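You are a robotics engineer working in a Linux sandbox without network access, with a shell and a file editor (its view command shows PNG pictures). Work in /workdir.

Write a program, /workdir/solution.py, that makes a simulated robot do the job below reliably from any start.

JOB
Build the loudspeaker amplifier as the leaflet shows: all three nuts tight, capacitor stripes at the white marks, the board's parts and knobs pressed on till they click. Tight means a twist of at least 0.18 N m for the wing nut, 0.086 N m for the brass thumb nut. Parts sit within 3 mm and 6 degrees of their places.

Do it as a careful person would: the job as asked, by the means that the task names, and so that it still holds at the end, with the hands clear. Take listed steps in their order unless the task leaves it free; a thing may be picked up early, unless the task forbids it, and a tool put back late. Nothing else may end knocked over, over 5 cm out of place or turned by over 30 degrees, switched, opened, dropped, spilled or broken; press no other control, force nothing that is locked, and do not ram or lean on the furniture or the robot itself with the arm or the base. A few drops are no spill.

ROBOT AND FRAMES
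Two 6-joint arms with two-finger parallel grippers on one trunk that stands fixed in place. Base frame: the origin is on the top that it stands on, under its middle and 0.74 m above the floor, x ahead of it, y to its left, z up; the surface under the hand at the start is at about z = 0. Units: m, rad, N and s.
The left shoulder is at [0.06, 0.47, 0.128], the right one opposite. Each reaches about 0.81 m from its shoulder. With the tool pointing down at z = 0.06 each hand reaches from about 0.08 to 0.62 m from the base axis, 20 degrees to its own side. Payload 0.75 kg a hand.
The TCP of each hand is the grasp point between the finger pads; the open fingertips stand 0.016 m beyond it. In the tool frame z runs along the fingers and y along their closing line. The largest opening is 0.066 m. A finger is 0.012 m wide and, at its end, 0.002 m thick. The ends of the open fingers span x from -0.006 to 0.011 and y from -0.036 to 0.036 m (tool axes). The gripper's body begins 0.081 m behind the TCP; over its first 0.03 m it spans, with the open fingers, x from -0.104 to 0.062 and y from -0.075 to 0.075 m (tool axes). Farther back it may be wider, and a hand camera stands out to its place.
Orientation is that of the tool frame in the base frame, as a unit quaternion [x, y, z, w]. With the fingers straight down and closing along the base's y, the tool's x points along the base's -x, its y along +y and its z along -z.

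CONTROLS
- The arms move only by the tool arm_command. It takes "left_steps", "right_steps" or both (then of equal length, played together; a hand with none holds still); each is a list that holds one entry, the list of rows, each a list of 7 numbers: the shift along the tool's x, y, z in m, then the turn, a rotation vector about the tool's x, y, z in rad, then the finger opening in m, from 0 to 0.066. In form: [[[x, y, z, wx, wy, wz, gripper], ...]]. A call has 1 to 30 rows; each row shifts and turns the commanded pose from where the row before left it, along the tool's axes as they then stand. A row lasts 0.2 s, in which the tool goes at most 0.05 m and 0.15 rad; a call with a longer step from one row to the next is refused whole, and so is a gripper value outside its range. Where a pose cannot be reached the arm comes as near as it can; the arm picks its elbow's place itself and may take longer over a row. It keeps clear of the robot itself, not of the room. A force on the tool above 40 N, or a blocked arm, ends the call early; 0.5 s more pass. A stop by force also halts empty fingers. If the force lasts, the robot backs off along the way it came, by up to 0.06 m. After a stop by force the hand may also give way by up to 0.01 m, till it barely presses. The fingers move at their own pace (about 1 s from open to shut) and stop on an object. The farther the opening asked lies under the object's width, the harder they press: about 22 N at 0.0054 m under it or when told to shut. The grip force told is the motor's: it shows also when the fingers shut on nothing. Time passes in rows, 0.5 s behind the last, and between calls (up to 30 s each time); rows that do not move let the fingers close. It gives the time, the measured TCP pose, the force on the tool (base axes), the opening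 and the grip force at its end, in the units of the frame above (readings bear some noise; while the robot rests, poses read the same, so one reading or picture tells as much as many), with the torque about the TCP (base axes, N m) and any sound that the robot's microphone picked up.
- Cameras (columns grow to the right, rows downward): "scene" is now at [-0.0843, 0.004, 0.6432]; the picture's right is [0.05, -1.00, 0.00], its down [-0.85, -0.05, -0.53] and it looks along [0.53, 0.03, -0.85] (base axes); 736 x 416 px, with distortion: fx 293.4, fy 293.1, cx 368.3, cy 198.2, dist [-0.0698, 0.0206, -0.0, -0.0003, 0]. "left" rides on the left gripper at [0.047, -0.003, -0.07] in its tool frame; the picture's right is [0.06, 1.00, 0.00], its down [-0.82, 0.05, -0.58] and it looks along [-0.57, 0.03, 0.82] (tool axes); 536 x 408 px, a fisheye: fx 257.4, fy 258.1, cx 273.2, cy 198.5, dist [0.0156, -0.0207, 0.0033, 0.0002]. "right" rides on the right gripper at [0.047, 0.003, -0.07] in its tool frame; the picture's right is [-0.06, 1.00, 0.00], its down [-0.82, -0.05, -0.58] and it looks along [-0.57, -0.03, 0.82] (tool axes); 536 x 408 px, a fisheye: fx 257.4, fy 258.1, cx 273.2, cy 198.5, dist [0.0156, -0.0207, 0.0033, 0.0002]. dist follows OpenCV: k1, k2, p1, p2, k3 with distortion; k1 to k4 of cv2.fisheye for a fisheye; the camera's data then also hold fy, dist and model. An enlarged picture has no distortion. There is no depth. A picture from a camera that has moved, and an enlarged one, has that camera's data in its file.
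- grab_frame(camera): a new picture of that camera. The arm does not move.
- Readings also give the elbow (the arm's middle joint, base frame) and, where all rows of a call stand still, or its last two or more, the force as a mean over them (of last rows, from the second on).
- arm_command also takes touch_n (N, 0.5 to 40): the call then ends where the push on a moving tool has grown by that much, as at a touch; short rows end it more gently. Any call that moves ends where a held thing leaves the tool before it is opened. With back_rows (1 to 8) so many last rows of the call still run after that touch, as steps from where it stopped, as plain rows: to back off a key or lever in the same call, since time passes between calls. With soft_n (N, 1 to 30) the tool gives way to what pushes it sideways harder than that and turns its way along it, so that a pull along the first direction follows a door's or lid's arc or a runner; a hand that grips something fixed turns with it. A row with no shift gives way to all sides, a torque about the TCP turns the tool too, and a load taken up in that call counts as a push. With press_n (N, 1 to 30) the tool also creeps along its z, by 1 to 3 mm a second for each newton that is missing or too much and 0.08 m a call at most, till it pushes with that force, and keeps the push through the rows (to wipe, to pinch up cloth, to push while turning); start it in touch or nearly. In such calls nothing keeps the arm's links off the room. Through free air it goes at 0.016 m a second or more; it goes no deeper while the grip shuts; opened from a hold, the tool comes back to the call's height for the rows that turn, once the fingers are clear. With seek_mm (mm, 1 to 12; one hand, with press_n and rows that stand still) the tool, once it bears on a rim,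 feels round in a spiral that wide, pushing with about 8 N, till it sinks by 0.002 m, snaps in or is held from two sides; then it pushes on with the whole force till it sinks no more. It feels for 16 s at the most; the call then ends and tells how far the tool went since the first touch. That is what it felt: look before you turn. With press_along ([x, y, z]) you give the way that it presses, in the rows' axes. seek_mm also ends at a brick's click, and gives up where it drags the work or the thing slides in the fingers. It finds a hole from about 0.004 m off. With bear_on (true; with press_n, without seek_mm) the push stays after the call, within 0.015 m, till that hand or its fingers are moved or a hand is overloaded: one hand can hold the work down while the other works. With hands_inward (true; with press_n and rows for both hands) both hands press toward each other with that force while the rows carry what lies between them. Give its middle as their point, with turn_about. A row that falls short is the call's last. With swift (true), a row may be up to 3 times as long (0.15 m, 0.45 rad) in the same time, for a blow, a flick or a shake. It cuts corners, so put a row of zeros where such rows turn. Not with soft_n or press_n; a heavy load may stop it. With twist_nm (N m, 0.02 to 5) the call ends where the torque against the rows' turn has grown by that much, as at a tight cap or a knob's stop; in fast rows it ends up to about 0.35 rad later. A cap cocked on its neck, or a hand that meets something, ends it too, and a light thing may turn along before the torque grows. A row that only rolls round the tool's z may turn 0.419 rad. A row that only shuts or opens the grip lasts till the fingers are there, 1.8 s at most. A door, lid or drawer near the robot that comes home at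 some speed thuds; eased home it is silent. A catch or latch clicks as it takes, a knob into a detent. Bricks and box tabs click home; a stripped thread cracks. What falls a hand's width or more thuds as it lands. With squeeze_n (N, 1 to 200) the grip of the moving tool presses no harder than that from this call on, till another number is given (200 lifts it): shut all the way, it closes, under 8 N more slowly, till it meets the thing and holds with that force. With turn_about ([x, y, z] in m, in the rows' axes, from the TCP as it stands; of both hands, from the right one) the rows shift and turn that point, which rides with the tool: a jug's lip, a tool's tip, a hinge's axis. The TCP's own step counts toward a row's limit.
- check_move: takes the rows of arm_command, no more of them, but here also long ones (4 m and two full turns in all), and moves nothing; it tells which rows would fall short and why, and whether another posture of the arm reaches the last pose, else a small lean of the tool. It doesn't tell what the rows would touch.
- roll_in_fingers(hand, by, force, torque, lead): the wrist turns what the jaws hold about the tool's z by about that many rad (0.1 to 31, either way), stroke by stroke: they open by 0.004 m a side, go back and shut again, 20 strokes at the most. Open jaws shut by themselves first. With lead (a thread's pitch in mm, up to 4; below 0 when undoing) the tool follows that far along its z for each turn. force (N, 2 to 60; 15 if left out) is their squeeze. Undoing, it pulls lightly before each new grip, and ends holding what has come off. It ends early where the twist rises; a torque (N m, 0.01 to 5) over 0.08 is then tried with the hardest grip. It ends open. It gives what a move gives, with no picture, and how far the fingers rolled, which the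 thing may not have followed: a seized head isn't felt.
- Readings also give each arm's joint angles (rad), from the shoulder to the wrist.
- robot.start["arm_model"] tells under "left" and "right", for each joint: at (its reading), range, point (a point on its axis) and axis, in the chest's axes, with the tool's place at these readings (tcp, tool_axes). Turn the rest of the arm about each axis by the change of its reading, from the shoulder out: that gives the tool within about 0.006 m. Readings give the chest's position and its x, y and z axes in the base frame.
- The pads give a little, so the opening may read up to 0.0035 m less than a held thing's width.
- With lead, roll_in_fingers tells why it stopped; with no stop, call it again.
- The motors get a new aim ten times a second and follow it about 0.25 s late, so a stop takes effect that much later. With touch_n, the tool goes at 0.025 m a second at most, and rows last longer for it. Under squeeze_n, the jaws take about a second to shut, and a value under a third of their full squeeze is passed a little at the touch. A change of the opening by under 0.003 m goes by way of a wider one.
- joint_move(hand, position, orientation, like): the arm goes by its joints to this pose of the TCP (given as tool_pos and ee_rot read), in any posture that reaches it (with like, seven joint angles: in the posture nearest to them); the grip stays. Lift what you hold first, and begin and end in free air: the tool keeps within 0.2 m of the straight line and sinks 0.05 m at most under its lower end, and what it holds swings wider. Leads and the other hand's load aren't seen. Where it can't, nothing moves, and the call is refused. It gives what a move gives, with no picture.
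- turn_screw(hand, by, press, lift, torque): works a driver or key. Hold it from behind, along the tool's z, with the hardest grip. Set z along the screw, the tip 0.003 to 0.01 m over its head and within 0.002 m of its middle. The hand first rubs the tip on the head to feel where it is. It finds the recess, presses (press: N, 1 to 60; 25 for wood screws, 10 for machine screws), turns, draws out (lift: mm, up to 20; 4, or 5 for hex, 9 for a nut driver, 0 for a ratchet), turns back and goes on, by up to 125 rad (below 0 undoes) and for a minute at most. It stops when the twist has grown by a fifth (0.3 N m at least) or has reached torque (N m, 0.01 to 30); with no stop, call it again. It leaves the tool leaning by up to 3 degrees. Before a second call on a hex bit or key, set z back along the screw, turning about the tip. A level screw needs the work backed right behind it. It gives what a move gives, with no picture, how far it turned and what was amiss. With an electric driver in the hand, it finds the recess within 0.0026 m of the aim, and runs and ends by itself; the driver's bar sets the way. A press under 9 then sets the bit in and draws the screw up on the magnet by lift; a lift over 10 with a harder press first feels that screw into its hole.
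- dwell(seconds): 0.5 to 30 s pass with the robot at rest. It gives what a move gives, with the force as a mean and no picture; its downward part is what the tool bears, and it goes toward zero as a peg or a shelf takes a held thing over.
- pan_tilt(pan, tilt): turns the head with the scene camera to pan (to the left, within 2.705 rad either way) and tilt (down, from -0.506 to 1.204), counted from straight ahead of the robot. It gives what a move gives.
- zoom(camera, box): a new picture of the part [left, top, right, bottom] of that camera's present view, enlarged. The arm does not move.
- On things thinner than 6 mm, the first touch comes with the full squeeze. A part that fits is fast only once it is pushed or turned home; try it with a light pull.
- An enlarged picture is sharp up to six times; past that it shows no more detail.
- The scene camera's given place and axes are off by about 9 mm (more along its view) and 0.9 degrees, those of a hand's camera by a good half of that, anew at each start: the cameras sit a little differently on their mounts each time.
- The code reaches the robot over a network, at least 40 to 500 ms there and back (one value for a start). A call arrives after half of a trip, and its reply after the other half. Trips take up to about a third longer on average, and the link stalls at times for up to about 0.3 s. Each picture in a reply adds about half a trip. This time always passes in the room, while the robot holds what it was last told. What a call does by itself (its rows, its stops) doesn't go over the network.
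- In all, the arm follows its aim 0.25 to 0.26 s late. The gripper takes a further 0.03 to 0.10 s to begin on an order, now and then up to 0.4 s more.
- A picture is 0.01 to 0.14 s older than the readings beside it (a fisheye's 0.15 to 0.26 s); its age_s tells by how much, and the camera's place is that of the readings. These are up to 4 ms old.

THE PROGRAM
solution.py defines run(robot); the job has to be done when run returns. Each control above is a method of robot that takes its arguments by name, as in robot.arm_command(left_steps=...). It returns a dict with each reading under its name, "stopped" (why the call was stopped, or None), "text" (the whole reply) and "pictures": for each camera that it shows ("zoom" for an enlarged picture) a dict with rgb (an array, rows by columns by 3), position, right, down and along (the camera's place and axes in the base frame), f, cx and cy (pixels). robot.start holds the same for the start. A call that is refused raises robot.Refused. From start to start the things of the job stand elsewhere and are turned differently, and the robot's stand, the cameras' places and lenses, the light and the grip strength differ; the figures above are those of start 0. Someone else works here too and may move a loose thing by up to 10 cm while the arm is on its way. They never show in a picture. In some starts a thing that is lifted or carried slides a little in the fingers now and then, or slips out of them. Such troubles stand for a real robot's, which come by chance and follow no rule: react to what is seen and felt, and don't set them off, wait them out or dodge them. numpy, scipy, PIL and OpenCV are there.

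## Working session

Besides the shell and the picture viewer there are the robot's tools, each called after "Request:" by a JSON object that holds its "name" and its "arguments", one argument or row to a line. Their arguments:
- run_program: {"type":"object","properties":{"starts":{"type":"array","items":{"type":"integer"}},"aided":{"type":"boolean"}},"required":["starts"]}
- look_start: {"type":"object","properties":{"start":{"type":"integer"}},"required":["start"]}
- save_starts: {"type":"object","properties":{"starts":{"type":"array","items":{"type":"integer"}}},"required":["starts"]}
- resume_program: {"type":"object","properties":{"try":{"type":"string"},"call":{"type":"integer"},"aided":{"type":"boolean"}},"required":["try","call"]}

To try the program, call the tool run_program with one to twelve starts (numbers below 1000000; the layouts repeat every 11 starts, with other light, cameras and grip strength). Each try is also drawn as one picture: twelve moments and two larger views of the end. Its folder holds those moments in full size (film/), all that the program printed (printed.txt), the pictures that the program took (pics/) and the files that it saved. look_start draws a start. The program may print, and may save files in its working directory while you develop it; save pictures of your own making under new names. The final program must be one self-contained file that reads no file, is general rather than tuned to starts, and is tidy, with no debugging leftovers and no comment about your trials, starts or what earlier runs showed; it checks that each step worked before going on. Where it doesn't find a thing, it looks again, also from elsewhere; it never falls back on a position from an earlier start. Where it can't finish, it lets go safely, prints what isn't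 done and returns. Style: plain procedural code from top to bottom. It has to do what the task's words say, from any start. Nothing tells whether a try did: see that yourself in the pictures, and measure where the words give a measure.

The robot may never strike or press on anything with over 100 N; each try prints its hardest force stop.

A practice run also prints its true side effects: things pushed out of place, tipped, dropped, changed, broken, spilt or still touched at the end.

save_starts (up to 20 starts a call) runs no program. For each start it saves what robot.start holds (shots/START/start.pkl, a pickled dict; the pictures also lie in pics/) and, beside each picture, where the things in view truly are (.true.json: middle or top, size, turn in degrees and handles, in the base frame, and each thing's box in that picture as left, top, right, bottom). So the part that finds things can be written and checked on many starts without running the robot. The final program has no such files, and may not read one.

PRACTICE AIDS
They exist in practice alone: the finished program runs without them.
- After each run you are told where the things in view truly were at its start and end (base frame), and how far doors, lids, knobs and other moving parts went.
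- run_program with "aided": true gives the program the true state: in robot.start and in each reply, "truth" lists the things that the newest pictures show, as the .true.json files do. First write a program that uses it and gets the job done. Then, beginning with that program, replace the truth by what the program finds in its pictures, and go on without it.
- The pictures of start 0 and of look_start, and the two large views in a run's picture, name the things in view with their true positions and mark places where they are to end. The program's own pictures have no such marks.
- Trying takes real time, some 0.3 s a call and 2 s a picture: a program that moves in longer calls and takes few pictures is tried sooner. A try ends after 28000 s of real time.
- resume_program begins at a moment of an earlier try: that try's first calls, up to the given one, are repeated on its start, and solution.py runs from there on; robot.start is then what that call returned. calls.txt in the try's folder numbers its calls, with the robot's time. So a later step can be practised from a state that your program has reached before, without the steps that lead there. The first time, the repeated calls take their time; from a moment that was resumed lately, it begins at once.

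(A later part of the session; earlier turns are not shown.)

```bash
cd /workdir && cat src/g_clearance.py
```

```text
# ---------------------------------------------------------------- keeping clear

def body_balls():
    """Balls (x, y, z, radius in the tool frame) round the gripper's body, with a margin."""
    balls = [(x, y, -93, 20) for x in (-17, 17) for y in np.linspace(-63, 63, 7)]
    balls += [(x, y, z, 19) for x, z in ((-103, -115), (-85, -122), (-68, -132), (-45, -125)) for y in (-12, 12)]
    return np.array(balls + [(51, 0, -89, 17), (-12, 0, -125, 36), (0, 0, -165, 34), (0, 0, -200, 36)]) * MM


def finger_balls():
    """Balls that fill one finger, with y counted from its tip's inner face."""
    balls = []
    for z in (15.3, 12.5, 9, 4.5, -1.5, -9, -18, -30):
        inner, outer = 0.1 * (16 - z), 1.4 + 0.45 * (16 - z)
        low, high, radius = -1.9 - 0.365 * (16 - z), 8.05 + 0.195 * (16 - z), (outer - inner) / 2
        count = int((high - low - 2 * radius) / (radius + 2)) + 2
        balls += [(x, inner + radius, z, radius) for x in np.linspace(low + radius, high - radius, count)]
    return np.array(balls + [(x, 20, z, 14) for x in (-16, 0, 16) for z in (-50, -68)]) * MM


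BODY_BALLS, FINGER_BALLS = body_balls(), finger_balls()
FAR = 0.033


def hand_balls(opening, held=None):
    fingers = FINGER_BALLS + [0, opening / 2, 0, 0]
    balls = [BODY_BALLS, fingers, fingers * [1, -1, 1, 1]]
    if held:
        shape = SHAPES[held['kind']]
        points = moved(held['grip'], shape['point'][::len(shape['point']) // 50])
        balls.append(np.c_[points, np.zeros(len(points))])
    return np.vstack(balls)


def bulk(thing):
    """Solids, in the base frame, that enclose a loose thing."""
    kind, pose = thing['kind'], thing['pose']
    solids = [solid for solid in SOLIDS[kind] if solid[1][:, 2].max() > 0.005 or solid[1][:, 2].min() < 0]
    if kind != 'board':
        low, high = SHAPES[kind]['low'] / MM, SHAPES[kind]['high'] / MM
        upright_round = (PARTS[kind][2] == 0 or kind == 'capacitor') and abs(pose[2, 2]) > 0.99
        solids = [box('side', 0, 0, *(high - low)[:2], low[2], high[2], high[1] * upright_round)]
    return [(paint, moved(pose, corners), radius) for paint, corners, radius in solids]


def room(but=None, margin=2.5 * MM):
    """All that a hand could hit, grown by a margin; fingertips may graze the surfaces that things rest on."""
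    solids = [box('side', 300, 0, 2000, 2000, -100, 0)] + WORLD['obstacles']
    solids += [(paint, moved(arm['base'], corners), radius) for hand, arm in ARMS.items() for paint, corners, radius in ROBOT_STANDS[hand]]
    solids += [(paint, moved(WORLD[kind], corners), radius) for kind in FIXTURES[1:] for paint, corners, radius in SOLIDS[kind]]
    solids += [solid for thing in WORLD['things'] if thing is not but and thing['pose'] is not None for solid in bulk(thing)]
    shape = shape_of(solids, None)
    offset = shape['offset'] + margin
    offset[:, 1] -= margin + 1.3 * MM
    return dict(shape, offset=offset, radius=np.where(shape['radius'] > 0, shape['radius'] + margin, 10.0))


def gaps(hand, joints, balls, space):
    """For each posture and each ball of the hand and the arm: its centre and its distance from the nearest solid, up to FAR."""
    arm = ARMS[hand]
    pose, corner, elbow, wrist = links(hand, joints + arm['offsets'])
    pose = arm['base'] @ pose @ arm['tool']
    limbs = [SHOULDERS[hand] + (corner - SHOULDERS[hand]) * share for share in (0.6, 0.8, 1)]
    limbs += [elbow + (wrist - elbow) * share for share in np.linspace(0, 0.85, 6)]
    centres = np.concatenate([balls[:, :3] @ np.swapaxes(pose[:, :3, :3], 1, 2) + pose[:, None, :3, 3],
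                              moved(arm['base'], np.stack(limbs, 1))], 1).astype(np.float32)
    radii = np.r_[balls[:, 3], np.full(len(limbs), 0.042)]
    reach = np.tile(radii.astype(np.float32), len(joints)) + FAR
    order = np.argsort(centres[..., 2].ravel() - reach)
    (x, y, z), reach = centres.reshape(-1, 3)[order].T.copy(), reach[order]
    bottom, distance = z - reach, reach.copy()
    for normal, offset, middle, radius, corners in zip(*(space[key] for key in ('normal', 'offset', 'middle', 'radius', 'corners'))):
        low, high = corners.min(0), corners.max(0)
        end = np.searchsorted(bottom, np.float32(high[2]))
        use = np.nonzero((abs(x[:end] - np.float32(low[0] + high[0]) / 2) < reach[:end] + np.float32(high[0] - low[0]) / 2)
                         & (abs(y[:end] - np.float32(low[1] + high[1]) / 2) < reach[:end] + np.float32(high[1] - low[1]) / 2))[0]
        away = (normal @ [x[use], y[use], z[use]] - offset[:, None]).max(0)
        distance[use] = np.minimum(distance[use], np.maximum(away, np.hypot(x[use] - middle[0], y[use] - middle[1]) - radius))
    distance[order] = distance.copy()
    return centres, distance.reshape(len(joints), -1) - radii


def sweep(hand, corners, pace=0.033):
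    """Joint readings along straight lines between postures, so close that the tool moves at most pace at a time.

    A nearly straight arm goes slower, as its joints' friction then reads as a great force.
    """
    path = []
    for start, end in zip(corners, corners[1:]):
        shares = np.linspace(0, 1, 9)
        poses = links(hand, start + np.outer(shares, end - start))[0]
        travel = norm(np.diff(poses[:, :3, 3], axis=0), axis=1).max()
        turn = norm(np.diff(poses[:, :3, :3], axis=0), axis=(1, 2)).max() / np.sqrt(2)
        slowness = np.interp(np.linspace(start[2], end[2], 8), (0.65, 1.1), (3.5, 1))
        rows = np.r_[0, np.cumsum(slowness)] * (max(travel, turn * 0.27) / pace + 1e-9)
        path += list(start + np.outer(np.interp(np.linspace(0, rows[-1], int(rows[-1]) + 2)[1:], rows, shares), end - start))


def is_low(hand):
    """Whether the hand, or what it holds, is close to something."""
    arm = ARMS[hand]
    return gaps(hand, arm['joints'][None], hand_balls(max(arm['width'], 0), arm['held']), room(arm['held'], 0.0))[1].min() < 0.018


def route(hand, goal):
    """Postures by way of which the arm gets to the goal with room to spare, or None."""
    arm = ARMS[hand]
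    start, space = arm['joints'], room(arm['held'], 0.0)
    balls = hand_balls(max(arm['opening'], arm['width']), arm['held'])
    lifts = [np.array([0, shoulder, elbow, 0, 0, 0]) for shoulder, elbow in
             ((0, 0), (-0.05, 0), (0, -0.15), (-0.12, 0), (0.1, -0.4), (-0.22, 0), (0.25, -0.7), (-0.35, 0), (-0.4, 0.3))]
    ways = [[start, goal]] + [[start, start + lifts[a], goal + lifts[b], goal]
                              for a, b in sorted(np.ndindex(len(lifts), len(lifts)), key=sum)[1:]]
    rest = joints_for(hand, rest_pose(hand))
    ways += [[start, start + lifts[a], rest, goal + lifts[b], goal] for a in (3, 4) for b in (3, 4)]
    best, best_slack = None, -0.012
    for way in ways:
        if any(arm['offsets'][2] + corner[2] < 0.3 for corner in way[1:-1]) or arm['offsets'][2] + goal[2] < 0.21:
            continue
        centres, gap = gaps(hand, np.vstack([start, sweep(hand, way, 0.016)]), balls, space)
        needed = np.minimum(*(gap[end] - 0.002 + 0.3 * norm(centres - centres[end], axis=2) for end in (0, -1)))
        slack = (gap - np.minimum(needed, 0.02)).min()
        if slack > best_slack:
            best, best_slack = way, slack
        if slack >= 0:
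            break
    note('route', hand, best and len(best), round(best_slack * 1000, 1))  # DBG
    return best


def rest_pose(hand):
    side = np.sign(SHOULDERS[hand][1])
    return shift(0.28, 0.43 * side, 0.31) @ about_y(np.pi)


def travel(hand, pose, rest=1):
    """Takes the tool through free air to a pose; the other arm makes way first."""
    for other in ARMS:
        if other != hand:
            park(other)
    drive(hand, pose, rest)


def park(hand):
    if norm(tool_pose(hand)[:3, 3] - rest_pose(hand)[:3, 3]) > 0.03:
        drive(hand, rest_pose(hand), 0)


def drive(hand, pose, rest):
    way = route(hand, joints_for(hand, pose))
    if way is None:
        raise RuntimeError('there is no clear way for the arm')
    follow(hand, sweep(hand, way), rest)
```

```bash
cd /workdir && cat src/j_skills.py
```

```text
# ---------------------------------------------------------------- looking closely

# How far a held part may be from where it is thought to be.
LOOKED_AT, JUST_TAKEN, PUSHED = 0.4 * MM, 1.2 * MM, 2 * MM


def around(hand, point, but=None):
    """What may hide or back a thing near this point in a hand's picture."""
    sunk = [(shape, raised(pose, -2 * MM)) for shape, pose in fixtures()[1:] + things_in_place(but)]
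    return near(sunk, point, 0.05) + [fingers_of(hand)]


def look_at(hand, thing):
    """Fits a loose thing where it is expected in a hand's picture."""
    kind, pose = thing['kind'], thing['pose']
    shape, reach = SHAPES[kind], 0.008
    picture = hand_picture(hand, corners_of(shape, pose, reach))
    middle = moved(pose, shape['centre'])
    angles = np.arange(-90, 90, 12) if kind == 'wing nut' else [0] if PARTS[kind][2] == 0 and abs(pose[2, 2]) > 0.9 else [0, -6, 6]
    poses = [nudged(pose, np.r_[0, 0, 0, 0, 0, angle]) for angle in np.radians(angles)]
    belief = spread_about(middle, pose, (6, 6, 1.2), (3, 3, 10))
    found = best_fit(picture, kind, poses, reach, belief, around(hand, middle, thing), guesses=[pose])
    note('look', kind, found['score'], found['share'], twist_between(pose, found['pose']) * 1000)  # DBG
    note_fit('look ' + kind, picture, [(shape, found['pose'])], around(hand, middle, thing))  # DBG
    return found


def look_for(hand, thing):
    """Finds a loose thing where it is expected; if that leaves doubt, in any other way in which it could lie nearby."""
    kind, expected, found = thing['kind'], thing['pose'], look_at(hand, thing)
    shape = SHAPES[kind]
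    if found['score'] < (0.3 if kind in ('board', 'transformer', 'wing nut') else 0.45):
        picture = hand_picture(hand, corners_of(shape, expected, 0.03))
        others = around(hand, moved(expected, shape['centre']), thing)
        again = fit(picture, shape, found['pose'], spread(1, 1), others, (5, 3, 2))
        thing.update(pose=None, last=expected if thing['last'] is None else thing['last'])
        reach = 0.015 if again['score'] > 0.25 else 0.11
        rivals = find_kind(picture, kind, [fingers_of(hand)], moved(expected, shape['centre']), reach + shape['size'])
        thing['pose'] = expected
        note('second look', again['score'], [(round(one['score'], 2), (twist_between(found['pose'], one['pose']) * 1000).round()) for one in rivals])  # DBG
        note_fit('second ' + kind, picture, [(shape, one['pose']) for one in rivals[:1]], others)  # DBG
        if rivals and rivals[0]['score'] > again['score'] + 0.1:
            return rivals[0]
        if again['score'] > SURE_SCORE and not misses_at(kind, expected):
            return again
    if found['score'] < (0.33 if kind in ('pad', 'disc') else 0.22) / (1 + misses_at(kind, expected)):
        missed(thing)
    return found


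def look_in_hand(hand):
    """Fits the held part between the fingers: as it was, slid down by its weight, or tipped over between the pads."""
    held = ARMS[hand]['held']
    shape = SHAPES[held['kind']]
    picture = hand_picture(hand, corners_of(shape, tool_pose(hand) @ held['grip'], 0.005))
    picture['gain'] = 1.4 * picture['gain']
    tool, fingers = tool_pose(hand), [fingers_of(hand)]
    pose, pads = tool @ held['grip'], moved(tool, PAD_POINT)
    rough = facing(picture, moved(pose, shape['centre']), 1.5 * shape['size'] + 0.005, min(shape['size'] / 40, 0.4 * MM))
    leans = [np.arctan2(one[2, 0], one[2, 2]) for one in (tool, held['carried'])]
    trials = [('still', 0.0, tool, (0.6, 0.15, 0.12), 0.3)]
    trials += [('slid', 0.0, tool @ about_y(lean), (held['doubt'] / MM / 3, 0.15, 4), 0.5) for lean in leans[:1 + int(abs(wrapped(leans[0] - leans[1])) > 0.3)]]
    trials += [('tipped', tip, tool, (0.6, 0.15, 2), 12) for tip in np.radians([0, -25, 25, -55, 55, -85, 85])]
    best, best_merit = pose, 0.1
    for way, tip, axes, shifts, pitch in trials:
        if way == 'tipped' and best_merit > (0.3 if tip else 0.4 if held['doubt'] < PUSHED else 1):
            continue
        belief = spread_about(pads, pose, shifts, (0.3, pitch, 0.8), axes)
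        start = shift(*pads) @ frame(rotation(tip * tool[:3, 1])) @ shift(*-pads) @ pose
        found = fit(rough, shape, start, belief, fingers, (14, 10, 7, 5, 3), step=3)
        found = fit(picture, shape, found['pose'], belief, fingers, (6, 4, 3, 2), start)
        across, _, up = (found['pose'] - pose)[:3, 3] @ axes[:3, :3]
        if way == 'still':
            merit = found['score'] * np.exp(-0.1 * (across / held['doubt']) ** 2)
        elif held['doubt'] >= PUSHED or way == 'slid' and up < 0:
            merit = found['score'] * 0.8 - 0.02
        else:
            merit = found['score'] * 0.8 - (0.1 if way == 'slid' else 0.16)
        if merit > best_merit:
            best, best_merit = found['pose'], merit
        if way != 'tipped' or best is found['pose']: note('in hand', held['kind'], way, found['score'], twist_between(held['grip'], inv(tool) @ found['pose'])[[0, 2, 4]] * 1000, 'CHOSEN' * (best is found['pose']))  # DBG
    note_fit('hand ' + held['kind'], picture, [(shape, best)], fingers)  # DBG
    held.update(grip=inv(tool) @ best, carried=tool, doubt=LOOKED_AT if best is not pose else held['doubt'])


def look_at_seat(hand, carrier, seat):
    """Where a seat is for this arm, from a wide picture of what carries it, which is known anew from that."""
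    shape, pose = SHAPES[carrier], pose_of(carrier)
    point = (pose @ seat)[:3, 3]
    picture = hand_picture(hand)
    others = [one for one in things_in_place() if one[0] is not shape] + [fingers_of(hand)] + held_by(hand)
    belief = spread_about(point, pose, (1.5, 1.5, 0.7), (0.15, 0.15, 0.5))
    found = fit(picture, shape, pose, belief, others, (12, 9, 7, 5, 3, 2))
    if found['edges'] < 0.5:
        belief = spread_about(point, pose, (8, 8, 0.7), (0.15, 0.15, 3))
        wider = fit(picture, shape, pose, belief, others, (36, 28, 20, 14, 9, 7, 5, 3, 2))
        found = wider if wider['edges'] > found['edges'] + 0.05 else found
    note('seat', carrier, found['score'], found['edges'], found['count'], twist_between(pose @ seat, found['pose'] @ seat) * 1000)  # DBG
    note_fit('seat ' + carrier, picture, [(shape, found['pose'])], others)  # DBG
    if found['edges'] < 0.2:
        raise RuntimeError(f'the {carrier} is not where it was')
    follow_fixture('chassis' if carrier == 'board' else carrier, pose @ seat, found['pose'] @ seat)
    return found['pose'] @ seat


def look_at_seated(hand, thing):
    """Finds a part's seat, and how high the part stands over it (None if the part isn't there)."""
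    kind = thing['kind']
    seat = look_at_seat(hand, STEPS[kind][0], thing['seat'])
    thing['pose'] = turned_like(seat, thing['pose']) if kind in NUTS else seat
    found = look_at(hand, thing)
    thing['pose'] = turned_like(seat, found['pose']) if kind in NUTS else seat
    sight = unit(moved(found['pose'], SHAPES[kind]['centre']) - (tool_pose(hand) @ ARMS[hand]['mount'])[:3, 3])
    off, rise = np.cross(sight, found['pose'][:3, 3] - seat[:3, 3]), np.cross(sight, UP)
    height = np.clip(off @ rise / (rise @ rise + 0.03), -3 * MM, entry_of(kind, thing['seat']))
    note('SEATED', kind, found['score'], height * 1000, norm(off - height * rise) * 1000, norm(rise), thing['fast'], tru())  # DBG
    return seat, height if found['score'] > (0.12 if thing['felt'] else 0.3) and norm(off - height * rise) < 3.5 * MM else None


def turned_like(pose, like):
    """The pose turned about its z so as to come nearest to another."""
    turn = pose[:3, :3].T @ like[:3, :3]
    return pose @ about_z(np.arctan2(turn[1, 0] - turn[0, 1], turn[0, 0] + turn[1, 1]))


def spun_like(kind, pose, like):
    """Of the poses that a part can't be told from, the one nearest to another."""
    if PARTS[kind][2] == 0:
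        return turned_like(pose, like)
    return min((pose @ spin for spin in spins(kind)), key=lambda one: norm(twist_between(one, like)[3:]))


# ---------------------------------------------------------------- handling a part

def grips(hand, width):
    return -4.5 * MM < ARMS[hand]['width'] - width < 2 * MM


def missed(thing):
    WORLD['misses'].append((thing['kind'], thing['pose']))
    thing.update(pose=None, last=thing['pose'] if thing['last'] is None else thing['last'], tries=thing['tries'] + 3)
    raise RuntimeError(f'the {thing["kind"]} is not where it was')


def sits_as_planned(move):
    """Looks at the held part, and tells whether it sits in the fingers nearly as the move has it."""
    thing, planned = move['thing'], inv(move['hold'])
    if ARMS[move['hand']]['width'] < SHUT:
        raise RuntimeError(f'the {thing["kind"]} has slipped out')
    look_in_hand(move['hand'])
    thing['grip'] = spun_like(thing['kind'], thing['grip'], planned)
    change = twist_between(planned, thing['grip'])
    return norm(change[:3]) < 5 * MM and norm(change[3:]) < 0.2


def take(move):
    """Picks a part up. Gives False if it lies or sits otherwise than the move was planned for."""
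    hand, thing = move['hand'], move['thing']
    arm, kind = ARMS[hand], thing['kind']
    arm['opening'] = min(move['width'] + 2 * PLAY, WIDEST)
    travel(hand, raised(move['start'] @ move['hold'], HOVER), 2)
    thing.update(pose=move['start'], tries=thing['tries'] + 1)
    thing['pose'] = pose = spun_like(kind, look_for(hand, thing)['pose'], move['start'])
    change = twist_between(move['start'], pose)
    if norm(change[:3]) > 6 * MM or norm(change[3:]) > 0.2:
        note('REPLAN', change * 1000)  # DBG
        return False
    arm['opening'] = min(move['width'] + PLAY, WIDEST)
    goal = (turned_like(pose, move['start']) if is_round(kind) else pose) @ move['hold']
    lower_onto(hand, goal, PAD_POINT, (0.022, 0.012, 0.005), 1.1 * MM)
    note('at grip', twist_between(goal, tool_pose(hand)) * 1000)  # DBG
    if norm(miss_of(tool_pose(hand), goal, PAD_POINT)[:3]) > 4.5 * MM:
        thing['tries'] += 3
        raise RuntimeError(f'the fingers do not get round the {kind}')
    grip = inv(tool_pose(hand)) @ pose
    set_grip(hand, 0.0)
    note('shut', arm['width'] * 1000, move['width'] * 1000, twist_between(goal, tool_pose(hand)) * 1000)  # DBG
    if arm['width'] < SHUT:
        missed(thing)
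    if not grips(hand, move['width']):
        raise RuntimeError(f'the fingers did not close on the {kind} as they should')
    middle = moved(grip, np.array(GRIPS[kind][0]) * MM)
    grip = shift(y=-middle[1]) @ grip
    thing.update(pose=None, last=pose, grip=grip, width=move['width'], carried=goal, doubt=JUST_TAKEN)
    arm['held'] = thing
    glide(hand, raised(goal, HOVER), 0.03, 2)
    return sits_as_planned(move)


def height_over(hand, seat):
    return (inv(seat) @ tool_pose(hand) @ ARMS[hand]['held']['grip'])[2, 3]


def bring(move, height):
    """Carries the held part to a height over its goal. Tells whether it still sits as planned."""
    travel(move['hand'], raised(move['goal'], height) @ inv(move['thing']['grip']), 2)
    return sits_as_planned(move)


def sink(hand, seat, level):
    """Lowers the held part to a level over a seat, or till it stays well behind. Gives the height that it gets to."""
    start, first = tool_pose(hand), height_over(hand, seat)
    aim = height = first
    while aim > level and height - aim < 4 * MM:
        aim = max(level, aim - (9 * MM if aim == first else 6 * MM if first - aim < 15 * MM else 12 * MM))
        glide(hand, raised(start, aim - first), 0.01, 1, bearing=True)
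        height = height_over(hand, seat)
        note('sink', height * 1000, aim * 1000)  # DBG
    return height


def withdraw(hand, opening):
    """Takes the load off the hand, opens it and lifts it clear."""
    steer(hand, [ARMS[hand]['joints']])
    set_grip(hand, opening)
    glide(hand, raised(tool_pose(hand), HOVER), 0.03, 2)


def let_go(hand):
    thing, ARMS[hand]['held'] = ARMS[hand]['held'], None
    thing['pose'] = tool_pose(hand) @ thing['grip']
    withdraw(hand, thing['width'] + 0.7 * PLAY)


def set_down(move):
    """Rests the held part on a free spot or in its slot in the tray, to be taken in another grip."""
    hand, thing, goal = move['hand'], move['thing'], move['goal']
    if not bring(move, HOVER):
        return
    if move['slot']:
        goal = look_at_seat(hand, 'small tray', inv(WORLD['small tray']) @ goal)
        if not thread_on(hand, goal, 6 * MM, 0):
            return fumble(hand)
        sink(hand, goal, -2 * MM)
    else:
        lower_onto(hand, raised(goal, 4 * MM) @ inv(thing['grip']), PAD_POINT, (0.012, 0.004), 3 * MM)
        sink(hand, frame(None, goal[:3, 3]), -3 * MM)
    let_go(hand)
    thing.update(pose=goal if move['slot'] else shift(*(thing['pose'] - goal)[:2, 3]) @ goal, last=goal, fumbles=0)
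    thing['pose'] = look_for(hand, thing)['pose']


def lay_down(hand):
    """Puts the held part on the nearest free spot in whatever way it hangs."""
    thing = ARMS[hand]['held']
    shape = SHAPES[thing['kind']]
    for spot in sorted(free_spots(shape['size'], room(thing)), key=lambda spot: norm(spot - tool_pose(hand)[:3, 3])):
        pose = about_z(np.arctan2(*(spot - SHOULDERS[hand])[1::-1])) @ about_y(np.pi)
        lowest = min(moved(pose @ thing['grip'], shape['point'])[:, 2].min(), -0.017)
        pose = shift(*spot - [*moved(pose @ thing['grip'], shape['centre'])[:2], lowest]) @ pose
        if within_limits(hand, joints_for(hand, raised(pose, HOVER))):
            travel(hand, raised(pose, HOVER))
            sink(hand, frame(None, (pose @ thing['grip'])[:3, 3]), -2 * MM)
            let_go(hand)
            thing.update(pose=None, last=thing['pose'], fumbles=0)
            return


def entry_of(kind, seat):
    """How far over its seat a part meets its guide; the plain studs are shorter than the threaded ones."""
    plain = kind == 'spacer' and (seat[0, 3] - BOARD_MIDDLE * MM) * seat[1, 3] < 0
    return (STEPS[kind][2] - 4 * plain) * MM


def offer(hand, seat, entry):
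    """Lowers the held part onto the guide that begins so high over a seat. Gives the height that it gets to."""
    thing = ARMS[hand]['held']
    foot = moved(thing['grip'], (0, 0, SHAPES[thing['kind']]['low'][2]))
    lower_onto(hand, raised(seat, entry + 2.5 * MM) @ inv(thing['grip']), foot, (0.016, 0.009, 0.004), 0.7 * MM)
    note('offered', twist_between(seat, tool_pose(hand) @ thing['grip']) * 1000)  # DBG
    height = sink(hand, seat, entry - 5.5 * MM)
    note('sunk', (inv(seat) @ tool_pose(hand) @ thing['grip'])[:3, 3] * 1000)  # DBG
    return height


def thread_on(hand, seat, entry, patience=PATIENCE):
    """Offers the held part to its bolt, stud or slot, and feels for it after so many fumbles. Tells whether it is on."""
    held = ARMS[hand]['held']
    feel = held['fumbles'] >= patience
    outward, sideways = np.array((-1.5, 0) if feel else OFFERS[held['offers'] % len(OFFERS)]) * MM
    held['offers'] += 1
    away = unit((seat[:3, 3] - SHOULDERS[hand]) * [1, 1, 0])
    height = offer(hand, shift(*outward * away + sideways * np.cross(UP, away)) @ seat, entry)
    if height > entry - 2.5 * MM and feel:
        press(hand, 5, 3, seek_mm=3)
        note('sought', (inv(seat) @ tool_pose(hand) @ held['grip'])[:3, 3] * 1000)  # DBG
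        if height_over(hand, seat) < entry - 2.5 * MM and patience:
            held['doubt'] = PUSHED
            look_in_hand(hand)
    place = inv(seat) @ tool_pose(hand) @ held['grip']
    return place[2, 3] < entry - 2.5 * MM and place[2, 2] > 0.95 and norm(place[:2, 3]) < max(4.5 * MM, 0.3 * SHAPES[held['kind']]['size'])


def click_on(hand, seat, entry):
    """Presses the held part on till it clicks, feeling for its holes if it stays on their rims. Tells whether it clicked."""
    WORLD['clicked'] = False
    offer(hand, seat, entry)
    for force, feel in ((6, False), (6, True), (10, False)):
        if not WORLD['clicked']:
            press(hand, force, 3 if feel else 10, **{'seek_mm': 4} if feel else {})
            thing = ARMS[hand]['held']  # DBG
            note('pressed', force, feel, (inv(seat) @ tool_pose(hand) @ thing['grip'])[:3, 3] * 1000)  # DBG
            if not WORLD['clicked']: snap(hand, 'pressed ' + thing['kind'], corners_of(SHAPES[thing['kind']], seat, 0.012))  # DBG
    return WORLD['clicked']


def fumble(hand):
    """Lifts a part that did not go on, for another try."""
    note('FUMBLE')  # DBG
    thing = ARMS[hand]['held']
    thing.update(fumbles=thing['fumbles'] + 1, doubt=PUSHED)
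    steer(hand, [ARMS[hand]['joints']])
    glide(hand, raised(tool_pose(hand), 0.025), 0.03)


def put_on(move):
    """Puts the held part on its seat and lets go; a nut gets its first turn."""
    hand, thing = move['hand'], move['thing']
    kind, carrier = thing['kind'], STEPS[thing['kind']][0]
    entry, clicks = entry_of(kind, move['seat']), carrier == 'board'
    if not bring(move, entry + 0.022):
        return
    seat = pose_of(carrier) @ move['seat'] if kind == 'board' else look_at_seat(hand, carrier, move['seat'])
    if not (click_on if clicks else thread_on)(hand, seat, entry):
        return fumble(hand)
    thing.update(seat=move['seat'], hand=hand, fast=0, felt=True, done=clicks,
                 over=inv(WORLD['chassis']) @ raised(seat @ inv(thing['grip']), HOVER))
    if kind in NUTS:
        joints, point = ARMS[hand]['joints'], moved(thing['grip'], (0, 0, 0))
        place = moved(tool_pose(hand), point)
        stroke(hand, raised(tool_pose(hand), -5 * MM), point, place, joints[5], min(joints[5] + 4, 2.1))
    elif not clicks:
        thing['fast'] = int(sink(hand, seat, -2 * MM) < 2.5 * MM)
    let_go(hand)
    thing['pose'] = turned_like(pose_of(carrier) @ move['seat'], thing['pose']) if kind in NUTS else pose_of(carrier) @ move['seat']
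    if clicks: snap(hand, 'done ' + kind, corners_of(SHAPES[kind], seat, 0.012))  # DBG


# ---------------------------------------------------------------- turning a nut

def twist(hand, reply):
    return -read_pose(reply, hand)[:3, 2] @ reply[hand + '_wrist_torque']


def rolled_to(hand, pose, point, place, angle):
    """The readings for a pose with the hand rolled to an angle, and a point of it brought over a place by the wrist."""
    joints = np.r_[joints_for(hand, pose)[:5], angle]
    return by_wrist(hand, joints, point, np.r_[(place - moved(tool_pose(hand, joints), point))[:2], 0])


def stroke(hand, pose, point, place, start, end, torque=0.1):
    """Rolls the hand from one angle to another about a point of it, which stays over a place, or till the twist grows so much."""
    angles = np.linspace(start, end, int(abs(end - start) / 0.142) + 2)[1:]
    for part in np.array_split(angles, (len(angles) + 29) // 30):
        reply = steer(hand, [rolled_to(hand, pose, point, place, angle) for angle in part], twist_nm=torque)
        if reply['stopped']:
            break
    return reply


def stroke_start(hand, pose, length, thing):
    """The wrist's reading from which strokes of this length have the most room."""
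    angles = np.arange(-2.55, 2.81, 0.1) - ARMS[hand]['offsets'][5]
    joints = np.c_[np.tile(joints_for(hand, pose)[:5], (len(angles), 1)), angles]
    gap = gaps(hand, joints, BODY_BALLS, room(thing))[1][:, :len(BODY_BALLS)].min(1)
    starts = angles[angles + length + 0.7 < angles[-1]]
    rooms = [gap[(angles > start - 0.3) & (angles < start + length + 0.7)].min() for start in starts]
    note('stroke room', max(rooms) * 1000)  # DBG
    return starts[np.argmax(np.array(rooms) - 1e-4 * starts)]


def tighten(hand, kind):
    """Turns on in small steps while the twist is high. Tells whether the nut is tight."""
    enough, slipping = NUTS[kind][2:]
    readings = []
    while len(readings) < 50 and ARMS[hand]['joints'][5] + ARMS[hand]['offsets'][5] < 2.9 and ARMS[hand]['width'] > 0.009:
        readings.append(twist(hand, roll(hand, 0.025, 2)))
        if readings[-1] > enough - 0.04:
            readings += [twist(hand, roll(hand, 0, 1)) for _ in range(3)]
        note('tighten', readings[-1], ARMS[hand]['joints'][5] * 1000, ARMS[hand]['width'] * 1000)  # DBG
        if len(readings) > 3 and np.mean(readings[-4:]) > enough or len(readings) > 15 and np.mean(readings[-12:]) > slipping:
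            print(f'The {kind} resists a twist of {np.mean(readings[-4:]):.2f} N m.')
            return True
        if len(readings) > 4 and np.mean(readings[-5:]) < 0.085:
            break
    return False


def screw_down(hand, thing, seat, height):
    """Comes down on a nut that is on its thread, runs it down stroke by stroke and tightens it.

    The trim makes up for the arm's drift from its command, and the pull of the gripped nut tells where that truly is.
    A thumb nut's twist is little more than the wrist's friction, so it has to prove tight in two grips running.
    """
    arm, kind = ARMS[hand], thing['kind']
    pitch, length = NUTS[kind][:2]
    opening = max(GRIPS[kind][1]) * MM + 1.2 * PLAY
    lean, trim, pulled, proofs = WORLD['chassis'] @ thing['over'], np.zeros(3), np.zeros(3), 0
    lean = shift(*-moved(lean, PAD_POINT * UP)) @ lean
    start = stroke_start(hand, shift(*moved(seat, (0, 0, 0.007))) @ lean, length, thing)
    wings = arm['joints'][5] + heading(inv(tool_pose(hand)) @ thing['pose'])
    for count in range(24):
        begin = start + ((wings - start + 0.3) % np.pi - 0.3) * (kind == 'wing nut')
        place = moved(seat, (0, 0, max(height + 0.006, 0.0075))) + pulled
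        pose = shift(*place + trim * UP) @ lean
        set_grip(hand, opening)
        if count == 0:
            roll(hand, begin - arm['joints'][5], int(abs(begin - arm['joints'][5]) / 0.4) + 1)
            lower_onto(hand, tool_pose(hand, rolled_to(hand, pose, PAD_POINT, place, begin)), PAD_POINT, (0.022, 0.012, 0.005), 1.1 * MM)
        elif stroke(hand, pose, PAD_POINT, place + trim, arm['joints'][5], begin, 0.3)['stopped']:
            break
        for _ in range(4):
            miss = place - moved(tool_pose(hand), PAD_POINT)
            note('regrip', miss * 1000, trim * 1000, pulled * 1000, (begin - arm['joints'][5]) * 1000)  # DBG
            trim = np.clip(trim + 0.6 * miss, -0.012, 0.012)
            pose = shift(*place + trim * UP) @ lean
            if norm(miss[:2]) < 2 * MM and abs(miss[2]) < 2.5 * MM and abs(begin - arm['joints'][5]) < 0.1:
                break
            steer(hand, [rolled_to(hand, pose, PAD_POINT, place + trim, begin)] * 2)
        free = moved(tool_pose(hand), PAD_POINT)
        set_grip(hand, 0.0)
        thing['felt'] = arm['width'] > (min(GRIPS[kind][1]) - 3) * MM
        if not thing['felt']:
            raise RuntimeError(f'the fingers slip off the {kind}')
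        reply = stroke(hand, pose, PAD_POINT, place + trim, begin, start + length)
        note('turn', begin, arm['joints'][5], 'w', arm['width'] * 1000, 'twist', twist(hand, reply), 'h', height * 1000, (place - moved(tool_pose(hand), PAD_POINT)) * 1000, reply['stopped'])  # DBG
        wings = arm['joints'][5]
        height -= (wings - begin) * pitch * MM / (2 * np.pi)
        pulled = np.clip(0.85 * pulled + 0.45 * (moved(tool_pose(hand), PAD_POINT) - free), -0.004, 0.004) * [1, 1, 0]
        proofs = proofs + 1 if (reply['stopped'] or twist(hand, reply) > 0.1) and tighten(hand, kind) else 0
        if proofs > (kind == 'thumb nut'):
            thing['fast'] += 1
            break
        if reply['stopped']:
            trim[:] = 0
    withdraw(hand, opening)
```

```bash
cd /workdir && cat src/k_job.py src/h_sight.py
```

```text
# ---------------------------------------------------------------- the job

# What ends a step early: a check that fails, or a picture or pose that nothing can be reckoned from.
TROUBLES = (RuntimeError, ValueError, IndexError, cv2.error)


def make_fast(thing):
    """Looks at a part that has been put on its seat, and counts it done or goes on with it. A nut that isn't seen is felt for."""
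    hand, kind = thing['hand'], thing['kind']
    over = WORLD['chassis'] @ thing['over']
    if norm((tool_pose(hand) - over)[:3, 3]) > 0.012:
        travel(hand, over, 2)
    seat, height = look_at_seated(hand, thing)
    if height is None and kind in NUTS and thing['felt']:
        height = 3 * MM
    if height is None:
        thing.update(pose=None, last=seat, seat=None)
        raise RuntimeError(f'the {kind} has not stayed on its seat')
    if thing['fast'] > 1 or height < ((3 if thing['fast'] else -9) if kind in NUTS else 8 if thing['fast'] else 5) * MM:
        thing['done'] = True
    elif kind in NUTS:
        screw_down(hand, thing, seat, min(max(height, 0), entry_of(kind, thing['seat']) - 4 * MM))
    else:
        note('NOT FAST', kind)  # DBG
        thing.update(pose=raised(seat, height), seat=None)


def rescue(holder, things):
    """Brings a part for which there is no plan into the open."""
    if not holder:
        move = min((plan_rescue(thing) for thing in things), key=lambda move: move['cost'])
        note('RESCUE', move['hand'], move['cost'], move['width'])  # DBG
        if np.isinf(move['cost']):
            missed(move['thing'])
        take(move)
        holder = move['hand']
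    if ARMS[holder]['held']:
        lay_down(holder)
        look_over()


def advance(kind):
    """Takes the next step towards filling a seat for this kind of part."""
    checkpoint('advance ' + kind)  # DBG
    TN[:] = [kind.split()[0] if 'knob' not in kind else 'knob']  # DBG
    holder = next((hand for hand, arm in ARMS.items() if arm['held']), None)
    begun = [thing for thing in WORLD['things'] if thing['seat'] is not None and not thing['done']]
    known = [thing for thing in loose_things(kind) if thing['pose'] is not None]
    if begun:
        return make_fast(begun[0])
    if holder:
        move = plan(ARMS[holder]['held'], holder)
    elif known:
        move = min((plan(thing) for thing in known), key=lambda move: move['cost'])
    else:
        return hunt(loose_things(kind)[0])
    if np.isinf(move['cost']):
        return rescue(holder, known)
    note('MOVE', kind, move['hand'], move['cost'], 'seat' if move['seat'] is not None else 'rest', move['goal'][:3, 3], 'lean', np.degrees(np.arccos(-move['hold'][2, 2])), 'w', move['width'], holder)  # DBG
    if kind == 'board' and move['seat'] is not None and not holder:
        travel(move['hand'], raised(move['goal'] @ move['hold'], HOVER), 2)
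        look_at_seat(move['hand'], 'chassis', move['seat'])
    if holder or take(move):
        set_down(move) if move['seat'] is None else put_on(move)


def recover(kind):
    """After a trouble: lets go of what shouldn't be held, lifts the hands clear, looks over the bench and sees what is on a seat."""
    for hand, arm in ARMS.items():
        thing = arm['held']
        if thing:
            set_grip(hand, arm['opening'])
        if thing and (arm['width'] < SHUT or thing['seat'] is not None):
            arm['held'], thing['last'] = None, tool_pose(hand)
            thing['pose'] = None if thing['seat'] is None else pose_of(STEPS[thing['kind']][0]) @ thing['seat']
        if is_low(hand):
            withdraw(hand, 0.0 if arm['held'] else max(arm['opening'], arm['width'] + 0.7 * PLAY))
    look_over()
    for thing in loose_things(kind) if STEPS[kind][0] == 'chassis' else []:
        for seat in free_seats(kind) if thing['pose'] is not None else []:
            place = inv(WORLD['chassis'] @ seat) @ thing['pose']
            if norm(place[:2, 3]) < 4 * MM and abs(place[2, 2]) > 0.95 and kind in NUTS and 'over' in thing:
                thing.update(seat=seat, felt=True)
            elif norm(place[:3, 3]) < 4 * MM and place[2, 2] > 0.95 and kind not in NUTS:
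                thing.update(pose=WORLD['chassis'] @ seat, seat=seat, done=True)


def build():
    """Goes through the leaflet's steps, and gives up on one only after many troubles."""
    for kind in STEPS:
        troubles, upset = 0, False
        for _ in range(30 * PARTS[kind][0]):
            if not free_seats(kind):
                break
            try:
                if upset:
                    recover(kind)
                upset = False
                advance(kind)
            except TROUBLES as trouble:
                if not isinstance(trouble, RuntimeError): crashed(0)  # DBG
                note('TROUBLE', kind, trouble)  # DBG
                print(f'Trouble with the {kind}: {trouble}')
                troubles, upset = troubles + 1, True
                if troubles > 3 + PARTS[kind][0] and give_up(kind): break  # DBG
                if troubles > 6 + 2 * PARTS[kind][0]:
                    raise
            except Exception: troubles, upset = troubles + 1, crashed(troubles)  # DBG
            if overtime(): return  # DBG
        else:
            raise RuntimeError(f'the {kind} does not go on')


def stand_clear():
    for hand, arm in ARMS.items():
        if arm['held'] and arm['width'] > SHUT and arm['held']['seat'] is None:
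            lay_down(hand)
        elif is_low(hand):
            withdraw(hand, max(arm['opening'], arm['width'] + 0.7 * PLAY))
        park(hand)


def run(robot):
    wake(robot)
    try:
        survey()
        for hand in ARMS:
            find_mount(hand)
            calibrate(hand)
        build()
    except TROUBLES as trouble:
        if not isinstance(trouble, RuntimeError): crashed(0)  # DBG
        print('Stopped:', trouble)
    checkpoint('end')  # DBG
    try:
        stand_clear()
    except TROUBLES as trouble:
        print('The hands could not be parked:', trouble)
    missing = [kind for kind in STEPS if free_seats(kind)]
    print('Not done: ' + ', '.join(missing) if missing else 'The amplifier is built.')


# ---------------------------------------------------------------- taking pictures

def camera_pose(data):
    left, _, right = np.linalg.svd(np.array([data['right'], data['down'], data['along']]).T)
    return frame(left @ right, data['position'])


def enlarged(camera, left, top, width, height):
    data = call('zoom', camera=camera, box=[float(value) for value in (left, top, left + width, top + height)])['pictures']['zoom']
    return dict(rgb=data['rgb'], f=data['f'], centre=np.array([data['cx'], data['cy']]) - 0.5, pose=camera_pose(data))


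def scene_picture(points):
    """A sharp picture from the head of the part of the bench that holds these points, pieced from enlargements."""
    lens = WORLD['scene lens']
    seen = moved(inv(camera_pose(lens)), points)
    matrix = np.array([[lens['f'], 0, lens['cx']], [0, lens['fy'], lens['cy']], [0, 0, 1]])
    spots = cv2.projectPoints(seen, np.zeros(3), np.zeros(3), matrix, np.array(lens['dist'], float))[0][:, 0]
    whole = np.array(lens['rgb'].shape[1::-1])
    size = whole * max(1 / 6, lens['f'] / 1750)
    low, high = np.clip(spots.min(0), 0, whole - size), np.clip(spots.max(0) - size, 0, whole - size)
    starts = [np.linspace(a, max(a, b), int(np.ceil(max(b - a, 0) / (0.96 * side))) + 1) for a, b, side in zip(low, high, size)]
    tiles = [enlarged('scene', left, top, *size) for top in starts[1] for left in starts[0]]
    f = min(tile['f'] for tile in tiles)
    centre = f * np.max([tile['centre'] / tile['f'] for tile in tiles], 0)
    width, height = (centre + f * np.max([(whole - tile['centre']) / tile['f'] for tile in tiles], 0)).astype(int)
    rgb = np.full((height, width, 3), (150, 120, 90), np.uint8)
    for tile in tiles:
        scale = f / tile['f']
        cv2.warpAffine(tile['rgb'], np.c_[scale * np.eye(2), centre - scale * tile['centre']], (int(width), int(height)),
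                       rgb, cv2.INTER_LINEAR, cv2.BORDER_TRANSPARENT)
    return dict(rgb=rgb, f=f, centre=centre, pose=WORLD['scene fix'] @ tiles[0]['pose'], gain=WORLD['scene gain'])


def hand_picture(hand, points=None, margin=12):
    """A picture from a hand's camera, enlarged to these points (or a wide one)."""
    arm = ARMS[hand]
    lens = arm['lens']
    low, high = lens['cx'] - np.array([170, 170 + lens['cx'] - lens['cy']]), np.array([lens['cx'] + 170, lens['cy'] + 150])
    if points is not None:
        seen = moved(inv(tool_pose(hand) @ arm['mount']), points)
        spots = [lens['cx'], lens['cy']] + unit(seen[:, :2]) * lens['f'] * np.arctan2(norm(seen[:, :2], axis=1), seen[:, 2])[:, None]
        low, high = np.clip(spots.min(0) - margin, [60, 0], [400, 300]), np.clip(spots.max(0) + margin, [130, 70], [476, 380])
    side = np.clip((high - low).max(), 90, 360)
    picture = enlarged(hand, *np.clip((low + high - side) / 2, [40, 0], [496 - side, 408 - side]), side, side)
    arm['joints'] = ideal_joints(hand, picture['pose'] @ inv(arm['told mount']))
    picture.update(pose=tool_pose(hand) @ arm['mount'], gain=arm['gain'])
    note_picture(hand, picture)  # DBG
    return picture


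def corners_of(shape, pose, margin=0.0):
    return moved(pose, np.where(np.indices((2, 2, 2)).reshape(3, -1).T, shape['low'] - margin, shape['high'] + margin))


def fingers_of(hand):
    return shape_of(finger_solids(max(ARMS[hand]['width'], 0.0)), 0.5, -20), tool_pose(hand)


def held_by(hand):
    held = ARMS[hand]['held']
    return [(SHAPES[held['kind']], tool_pose(hand) @ held['grip'])] if held else []


def spread_about(point, pose, shifts, turns, axes=np.eye(3)):
    """A belief about a pose whose spreads hold at a point away from its origin."""
    lever = np.eye(6)
    lever[:3, 3:] = np.cross(np.eye(3), point - pose[:3, 3]).T
    return lever.T @ spread(shifts, turns, axes) @ lever


# ---------------------------------------------------------------- getting to know the arms

def wake(robot):
    WORLD.update(robot=robot, things=[], obstacles=[], misses=[], clicked=False, dice=np.random.default_rng(0))
    for hand in SHOULDERS:
        lens = robot.start['pictures'][hand]
        mount = inv(read_pose(robot.start, hand)) @ camera_pose(lens)
        ARMS[hand] = {'lens': lens, 'told mount': mount, 'mount': mount, 'gain': np.full(3, 1 / 255, np.float32),
                      'base': np.eye(4), 'offsets': np.zeros(6), 'tool': np.eye(4), 'way': np.zeros(6),
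                      'aim': np.eye(4), 'loaded': False, 'opening': WIDEST, 'held': None, 'views': []}
    take_readings(robot.start)


def find_mount(hand):
    """Finds how the hand's camera sits, from the fingers that it sees; if they don't stand out, over another background."""
    arm = ARMS[hand]
    for x, y, enough in ((0, 0, 0.65), (0.06, -0.08, 0.55), (-0.04, -0.16, 0.45), (0.1, -0.24, 0.3)):
        travel(hand, shift(x, y * np.sign(SHOULDERS[hand][1])) @ rest_pose(hand), 0)
        arm['mount'], belief, worst = arm['told mount'], spread(4, 0.35), 1.0
        for opening, spans, offsets in ((WIDEST, (30, 20, 10, 5, 3, 2), np.array(list(np.ndindex(3, 3, 3))) - 1), (0.03, (8, 5, 3, 2), [0 * UP])):
            set_grip(hand, opening)
            shape, pose = fingers_of(hand)
            picture = hand_picture(hand, moved(pose, [(0, side, z) for side in (-0.04, 0.04) for z in (0.016, -0.015)]))
            picture['pose'] = arm['mount']
            found = max((fit(picture, shape, shift(*6 * MM * offset), belief, spans=spans, expected=np.eye(4)) for offset in offsets),
                        key=lambda found: found['score'])
            arm['mount'] = inv(found['pose']) @ arm['mount']
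            belief, worst = belief + found['weight'] / 4, min(worst, found['score'])
        note('mount', hand, round(worst, 2), (twist_between(arm['told mount'], arm['mount']) * 1000).round(1))  # DBG
        set_grip(hand, WIDEST)
        if worst > enough:
            return
    raise RuntimeError(f'the {hand} hand\'s camera does not find the fingers')


def view_poses(hand, area, reach, count):
    """Varied poses, well clear of everything, from which the hand's camera sees the ground within reach (x, y) of a frame."""
    poses, dice = [], WORLD['dice']
    for _ in range(600):
        target = moved(area, [*dice.uniform(-1, 1, 2) * reach, 0])
        outward = np.arctan2(*(target - SHOULDERS[hand])[1::-1])
        pose = (about_z(outward) @ frame(rotation([dice.uniform(-0.6, 0.6), dice.uniform(-0.75, 0.25), 0]))
                @ about_z(dice.uniform(-2.7, 2.7)) @ about_y(np.pi))
        camera = pose @ ARMS[hand]['mount']
        poses.append(shift(*target - camera[:3, 3] - camera[:3, 2] * dice.uniform(0.16, 0.27)) @ pose)
    poses = np.array(poses)
    joints = joints_for(hand, poses)
    sight = (poses @ ARMS[hand]['mount'])[:, 2, 2]
    good = within_limits(hand, joints) & (abs(joints[:, 3]) < 1.2) & (joints[:, 2] > 0.7) & (sight < -0.55)
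    if not good.any():
        return []
    good[good] = gaps(hand, joints[good], hand_balls(WIDEST), room())[1].min(1) > 0.03
    chosen = list(np.nonzero(good)[0][:1])
    while len(chosen) < min(count, good.sum()):
        apart = norm((joints[:, None] - joints[chosen]) * [2, 2, 1.5, 1.2, 1.2, 0.4], axis=2).min(1)
        chosen.append(np.argmax(apart * good))
    return poses[sorted(chosen, key=lambda index: joints[index, 5])]


def bench_view(hand, unsure):
    """Finds the tool's true pose from the chassis, the trays and the mat in a wide picture, and keeps it."""
    arm, chassis = ARMS[hand], WORLD['chassis']
    picture, loose = hand_picture(hand), things_in_place()
    shape, _ = fingers_of(hand)
    spot, paint, _ = faces(picture, SHAPES['chassis'], chassis, [fingers_of(hand)])
    columns, rows = spot[paint == PAINT['grey']].astype(int).T
    if len(rows) < 15:
        return
    picture['gain'] = white_balance(picture['rgb'][rows, columns])
    starts = [picture['pose']]
    if unsure:
        poses = search(picture, SHAPES['chassis'], [chassis @ about_z(a) for a in np.linspace(-0.09, 0.09, 7)], 0.04,
                       [fingers_of(hand)] + loose, 50)
        starts += [chassis @ inv(pose) @ picture['pose'] for pose in poses[:2]]
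    best = dict(score=0.5)
    for camera in starts:
        for spans in ((16, 12, 9, 7, 5), (4, 3, 2)):
            found = fit(dict(picture, pose=camera), WORLD['bench'], np.eye(4), spread_about(chassis[:3, 3], np.eye(4), 15, 3),
                        loose + [(shape, camera @ inv(arm['mount']))], spans)
            camera = inv(found['pose']) @ camera
        if found['score'] > best['score'] and found['count'] > 60:
            best = dict(found, pose=camera @ inv(arm['mount']), joints=arm['joints'], gain=picture['gain'])
    if 'joints' in best:
        floor = inv(spread_about(best['pose'][:3, 3], np.eye(4), 0.5, 0.08))
        arm['views'].append(dict(best, root=np.linalg.cholesky(inv(4 * inv(best['weight'] + np.eye(6)) + floor)).T))
        arm['gain'] = np.median([view['gain'] for view in arm['views']], 0)
    note('view', hand, round(best['score'], 2), 'joints' in best and (twist_between(tool_pose(hand), best['pose']) * 1000).round(1))  # DBG


def fit_arm(hand):
    """Sets the arm's errors (its joints' offsets, how it stands, how its fingers sit) to agree with the views."""
    arm = ARMS[hand]
    spreads = np.array([15, 10, 15, 30, 22, 40, 12, 12, 2, 3, 3, 0.1, 0.8, 0.6, 1.5, 3, 3, 2]) / 1000
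    stand_point = shift(*SHOULDERS[hand])

    def misses(errors):
        scaled = errors * spreads
        arm.update(offsets=scaled[:6], base=nudged(stand_point, scaled[6:12]) @ inv(stand_point), tool=nudged(np.eye(4), scaled[12:]))
        each = [view['root'] @ twist_between(np.eye(4), view['pose'] @ inv(tool_pose(hand, view['joints']))) for view in arm['views']]
        return np.concatenate([miss / (1 + (miss @ miss) / 30) ** 0.35 for miss in each] + [errors])

    arm['errors'] = least_squares(misses, arm.get('errors', np.zeros(18)), diff_step=None, max_nfev=15).x
    misses(arm['errors'])


def calibrate(hand):
    """Learns where the hand truly is for its readings, from views of the bench."""
    arm = ARMS[hand]
    for count in (9, 5, 5):
        for pose in view_poses(hand, WORLD['chassis'], (0.11, 0.05), count):
            if within_limits(hand, joints_for(hand, pose)) and route(hand, joints_for(hand, pose)):
                travel(hand, pose, rest=2)
                bench_view(hand, len(arm['views']) < 4)
            if arm['views']:
                fit_arm(hand)
        if len(arm['views']) >= 7:
            note('arm', hand, (arm['offsets'] * 1000).round(), arm['gain'] * 255)  # DBG
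            return
    raise RuntimeError(f'the {hand} hand\'s camera does not find the chassis')


# ---------------------------------------------------------------- looking over the bench

def bench_picture():
    return scene_picture([(x, y, 0) for x in (-0.05, 0.3, 0.66) for y in (-0.42, 0.58)])


def survey():
    """Takes the arms out of the way and finds the fixtures and the parts from the head."""
    for hand, arm in ARMS.items():
        follow(hand, sweep(hand, [arm['joints'], joints_for(hand, rest_pose(hand))]), 2)
    for pan, tilt in ((0.0, 1.0), (0.15, 0.9), (-0.1, 1.1)):
        call('pan_tilt', pan=pan, tilt=tilt)
        WORLD.update({'scene lens': call('grab_frame', camera='scene')['pictures']['scene'],
                      'scene fix': np.eye(4), 'scene gain': np.full(3, 1 / 255, np.float32)})
        picture = bench_picture()
        told = picture['pose']
        if find_fixtures(picture):
            WORLD.update({'scene fix': picture['pose'] @ inv(told), 'scene gain': picture['gain']})
            WORLD['things'] = [dict(kind=kind, pose=None, last=None, seat=None, done=False, tries=0, offers=0, fumbles=0)
                               for kind in PARTS for _ in range(PARTS[kind][0])]
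            find_things(picture)
            return
    raise RuntimeError('the chassis and the trays are not to be seen')


def loose_things(kind):
    held = [arm['held'] for arm in ARMS.values()]
    return [thing for thing in WORLD['things']
            if thing['kind'] == kind and thing['seat'] is None and not any(thing is one for one in held)]


def is_there(picture, thing):
    shape, pose = SHAPES[thing['kind']], thing['pose']
    others = near(things_in_place(thing) + fixtures()[1:], pose[:3, 3], 0.06)
    return fit(picture, shape, pose, spread((2, 2, 0.7), (2, 2, 5)), others, (7, 5, 3, 2))['score'] > GOOD_SCORE


def find_things(picture):
    """Looks in a scene picture for each loose thing that is missing or isn't where it was."""
    hands = [(shape_of([box('side', -25, 0, 180, 150, -260, -70), box('side', 0, 0, 60, 130, -70, 16)], None), tool_pose(hand))
             for hand in ARMS]
    doubted = [thing for kind in PARTS for thing in loose_things(kind) if thing['pose'] is None or not is_there(picture, thing)]
    former = [(thing['kind'], thing['pose']) for thing in doubted if thing['pose'] is not None]
    for thing in doubted:
        thing.update(pose=None, last=thing['last'] if thing['pose'] is None else thing['pose'])
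    for kind in PARTS:
        wanted = [thing for thing in doubted if thing['kind'] == kind]
        common = PARTS[kind][1] in ('black', 'grey', 'white') and any(thing['last'] is not None for thing in wanted)
        poses = [found['pose'] for found in find_kind(picture, kind, hands) if found['score'] > 0.45 * common] if wanted else []
        poses += [pose for one, pose in former if one == kind and all(norm((pose - new)[:3, 3]) > 0.015 for new in poses)]
        for thing, pose in zip(wanted, poses):
            thing['pose'] = pose
        if wanted: note('found', kind, len(wanted), [pose[:3, 3].round(3) for pose in poses[:len(wanted)]])  # DBG


def look_over():
    """Takes the arms out of the way, and finds anew from the head what has moved."""
    for hand in ARMS:
        park(hand)
    picture = bench_picture()
    note_scene(picture)  # DBG
    for kind in FIXTURES[1:]:
        pose, others = WORLD[kind], things_in_place() + fixtures()[:1]
        found = fit(picture, SHAPES[kind], pose, spread((5, 5, 0.3), (0.1, 0.1, 2)), others, (16, 12, 8, 5, 3, 2))
        if found['edges'] < 0.3:
            wider = best_fit(picture, kind, [pose @ about_z(angle) for angle in np.radians(np.arange(-36, 37, 3))], 0.11,
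                             spread((15, 15, 0.3), (0.1, 0.1, 3)), fixtures()[:1])
            wider = fit(picture, SHAPES[kind], wider['pose'], spread((5, 5, 0.3), (0.1, 0.1, 2)), others, (5, 3, 2))
            found = wider if wider['edges'] > found['edges'] + 0.1 else found
        note('fixture', kind, found['edges'], twist_between(pose, found['pose']) * 1000)  # DBG
        follow_fixture(kind, pose, found['pose'])
    find_things(picture)


def hunt(thing):
    """Looks for a missing thing with the hands' cameras: from all sides where it was last, then over the whole bench."""
    last = (WORLD['mat'] if thing['last'] is None else thing['last'])[:3, 3] * [1, 1, 0]
    spots = [np.array([x, y, 0]) for x in (0.08, 0.23, 0.38, 0.52) for y in np.arange(-0.32, 0.5, 0.16)]
    best, enough = unseen(None), SURE_SCORE
    for spot, count in [(last, 5)] + [(spot, 1) for spot in sorted(spots, key=lambda spot: norm(spot - last))]:
        hand = min(ARMS, key=lambda hand: abs(norm(spot - SHOULDERS[hand]) - 0.4))
        ARMS[hand]['opening'] = WIDEST
        for pose in view_poses(hand, shift(*spot), (0.02, 0.02), count):
            if route(hand, joints_for(hand, pose)):
                travel(hand, pose, rest=2)
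                picture = hand_picture(hand)
                close = [found for found in find_kind(picture, thing['kind'], [fingers_of(hand)], spot, 0.16)
                         if norm((found['pose'] - picture['pose'])[:3, 3]) < 0.35]
                best = max([best, *close], key=lambda found: found['score'])
                note_fit('hunt', picture, [(SHAPES[thing['kind']], best['pose'])] if best['score'] else [])  # DBG
                if best['score'] > enough:
                    thing['pose'] = best['pose']
                    return
                enough = max(enough - 0.03, GOOD_SCORE)
    raise RuntimeError(f'the {thing["kind"]} is not to be found')
```

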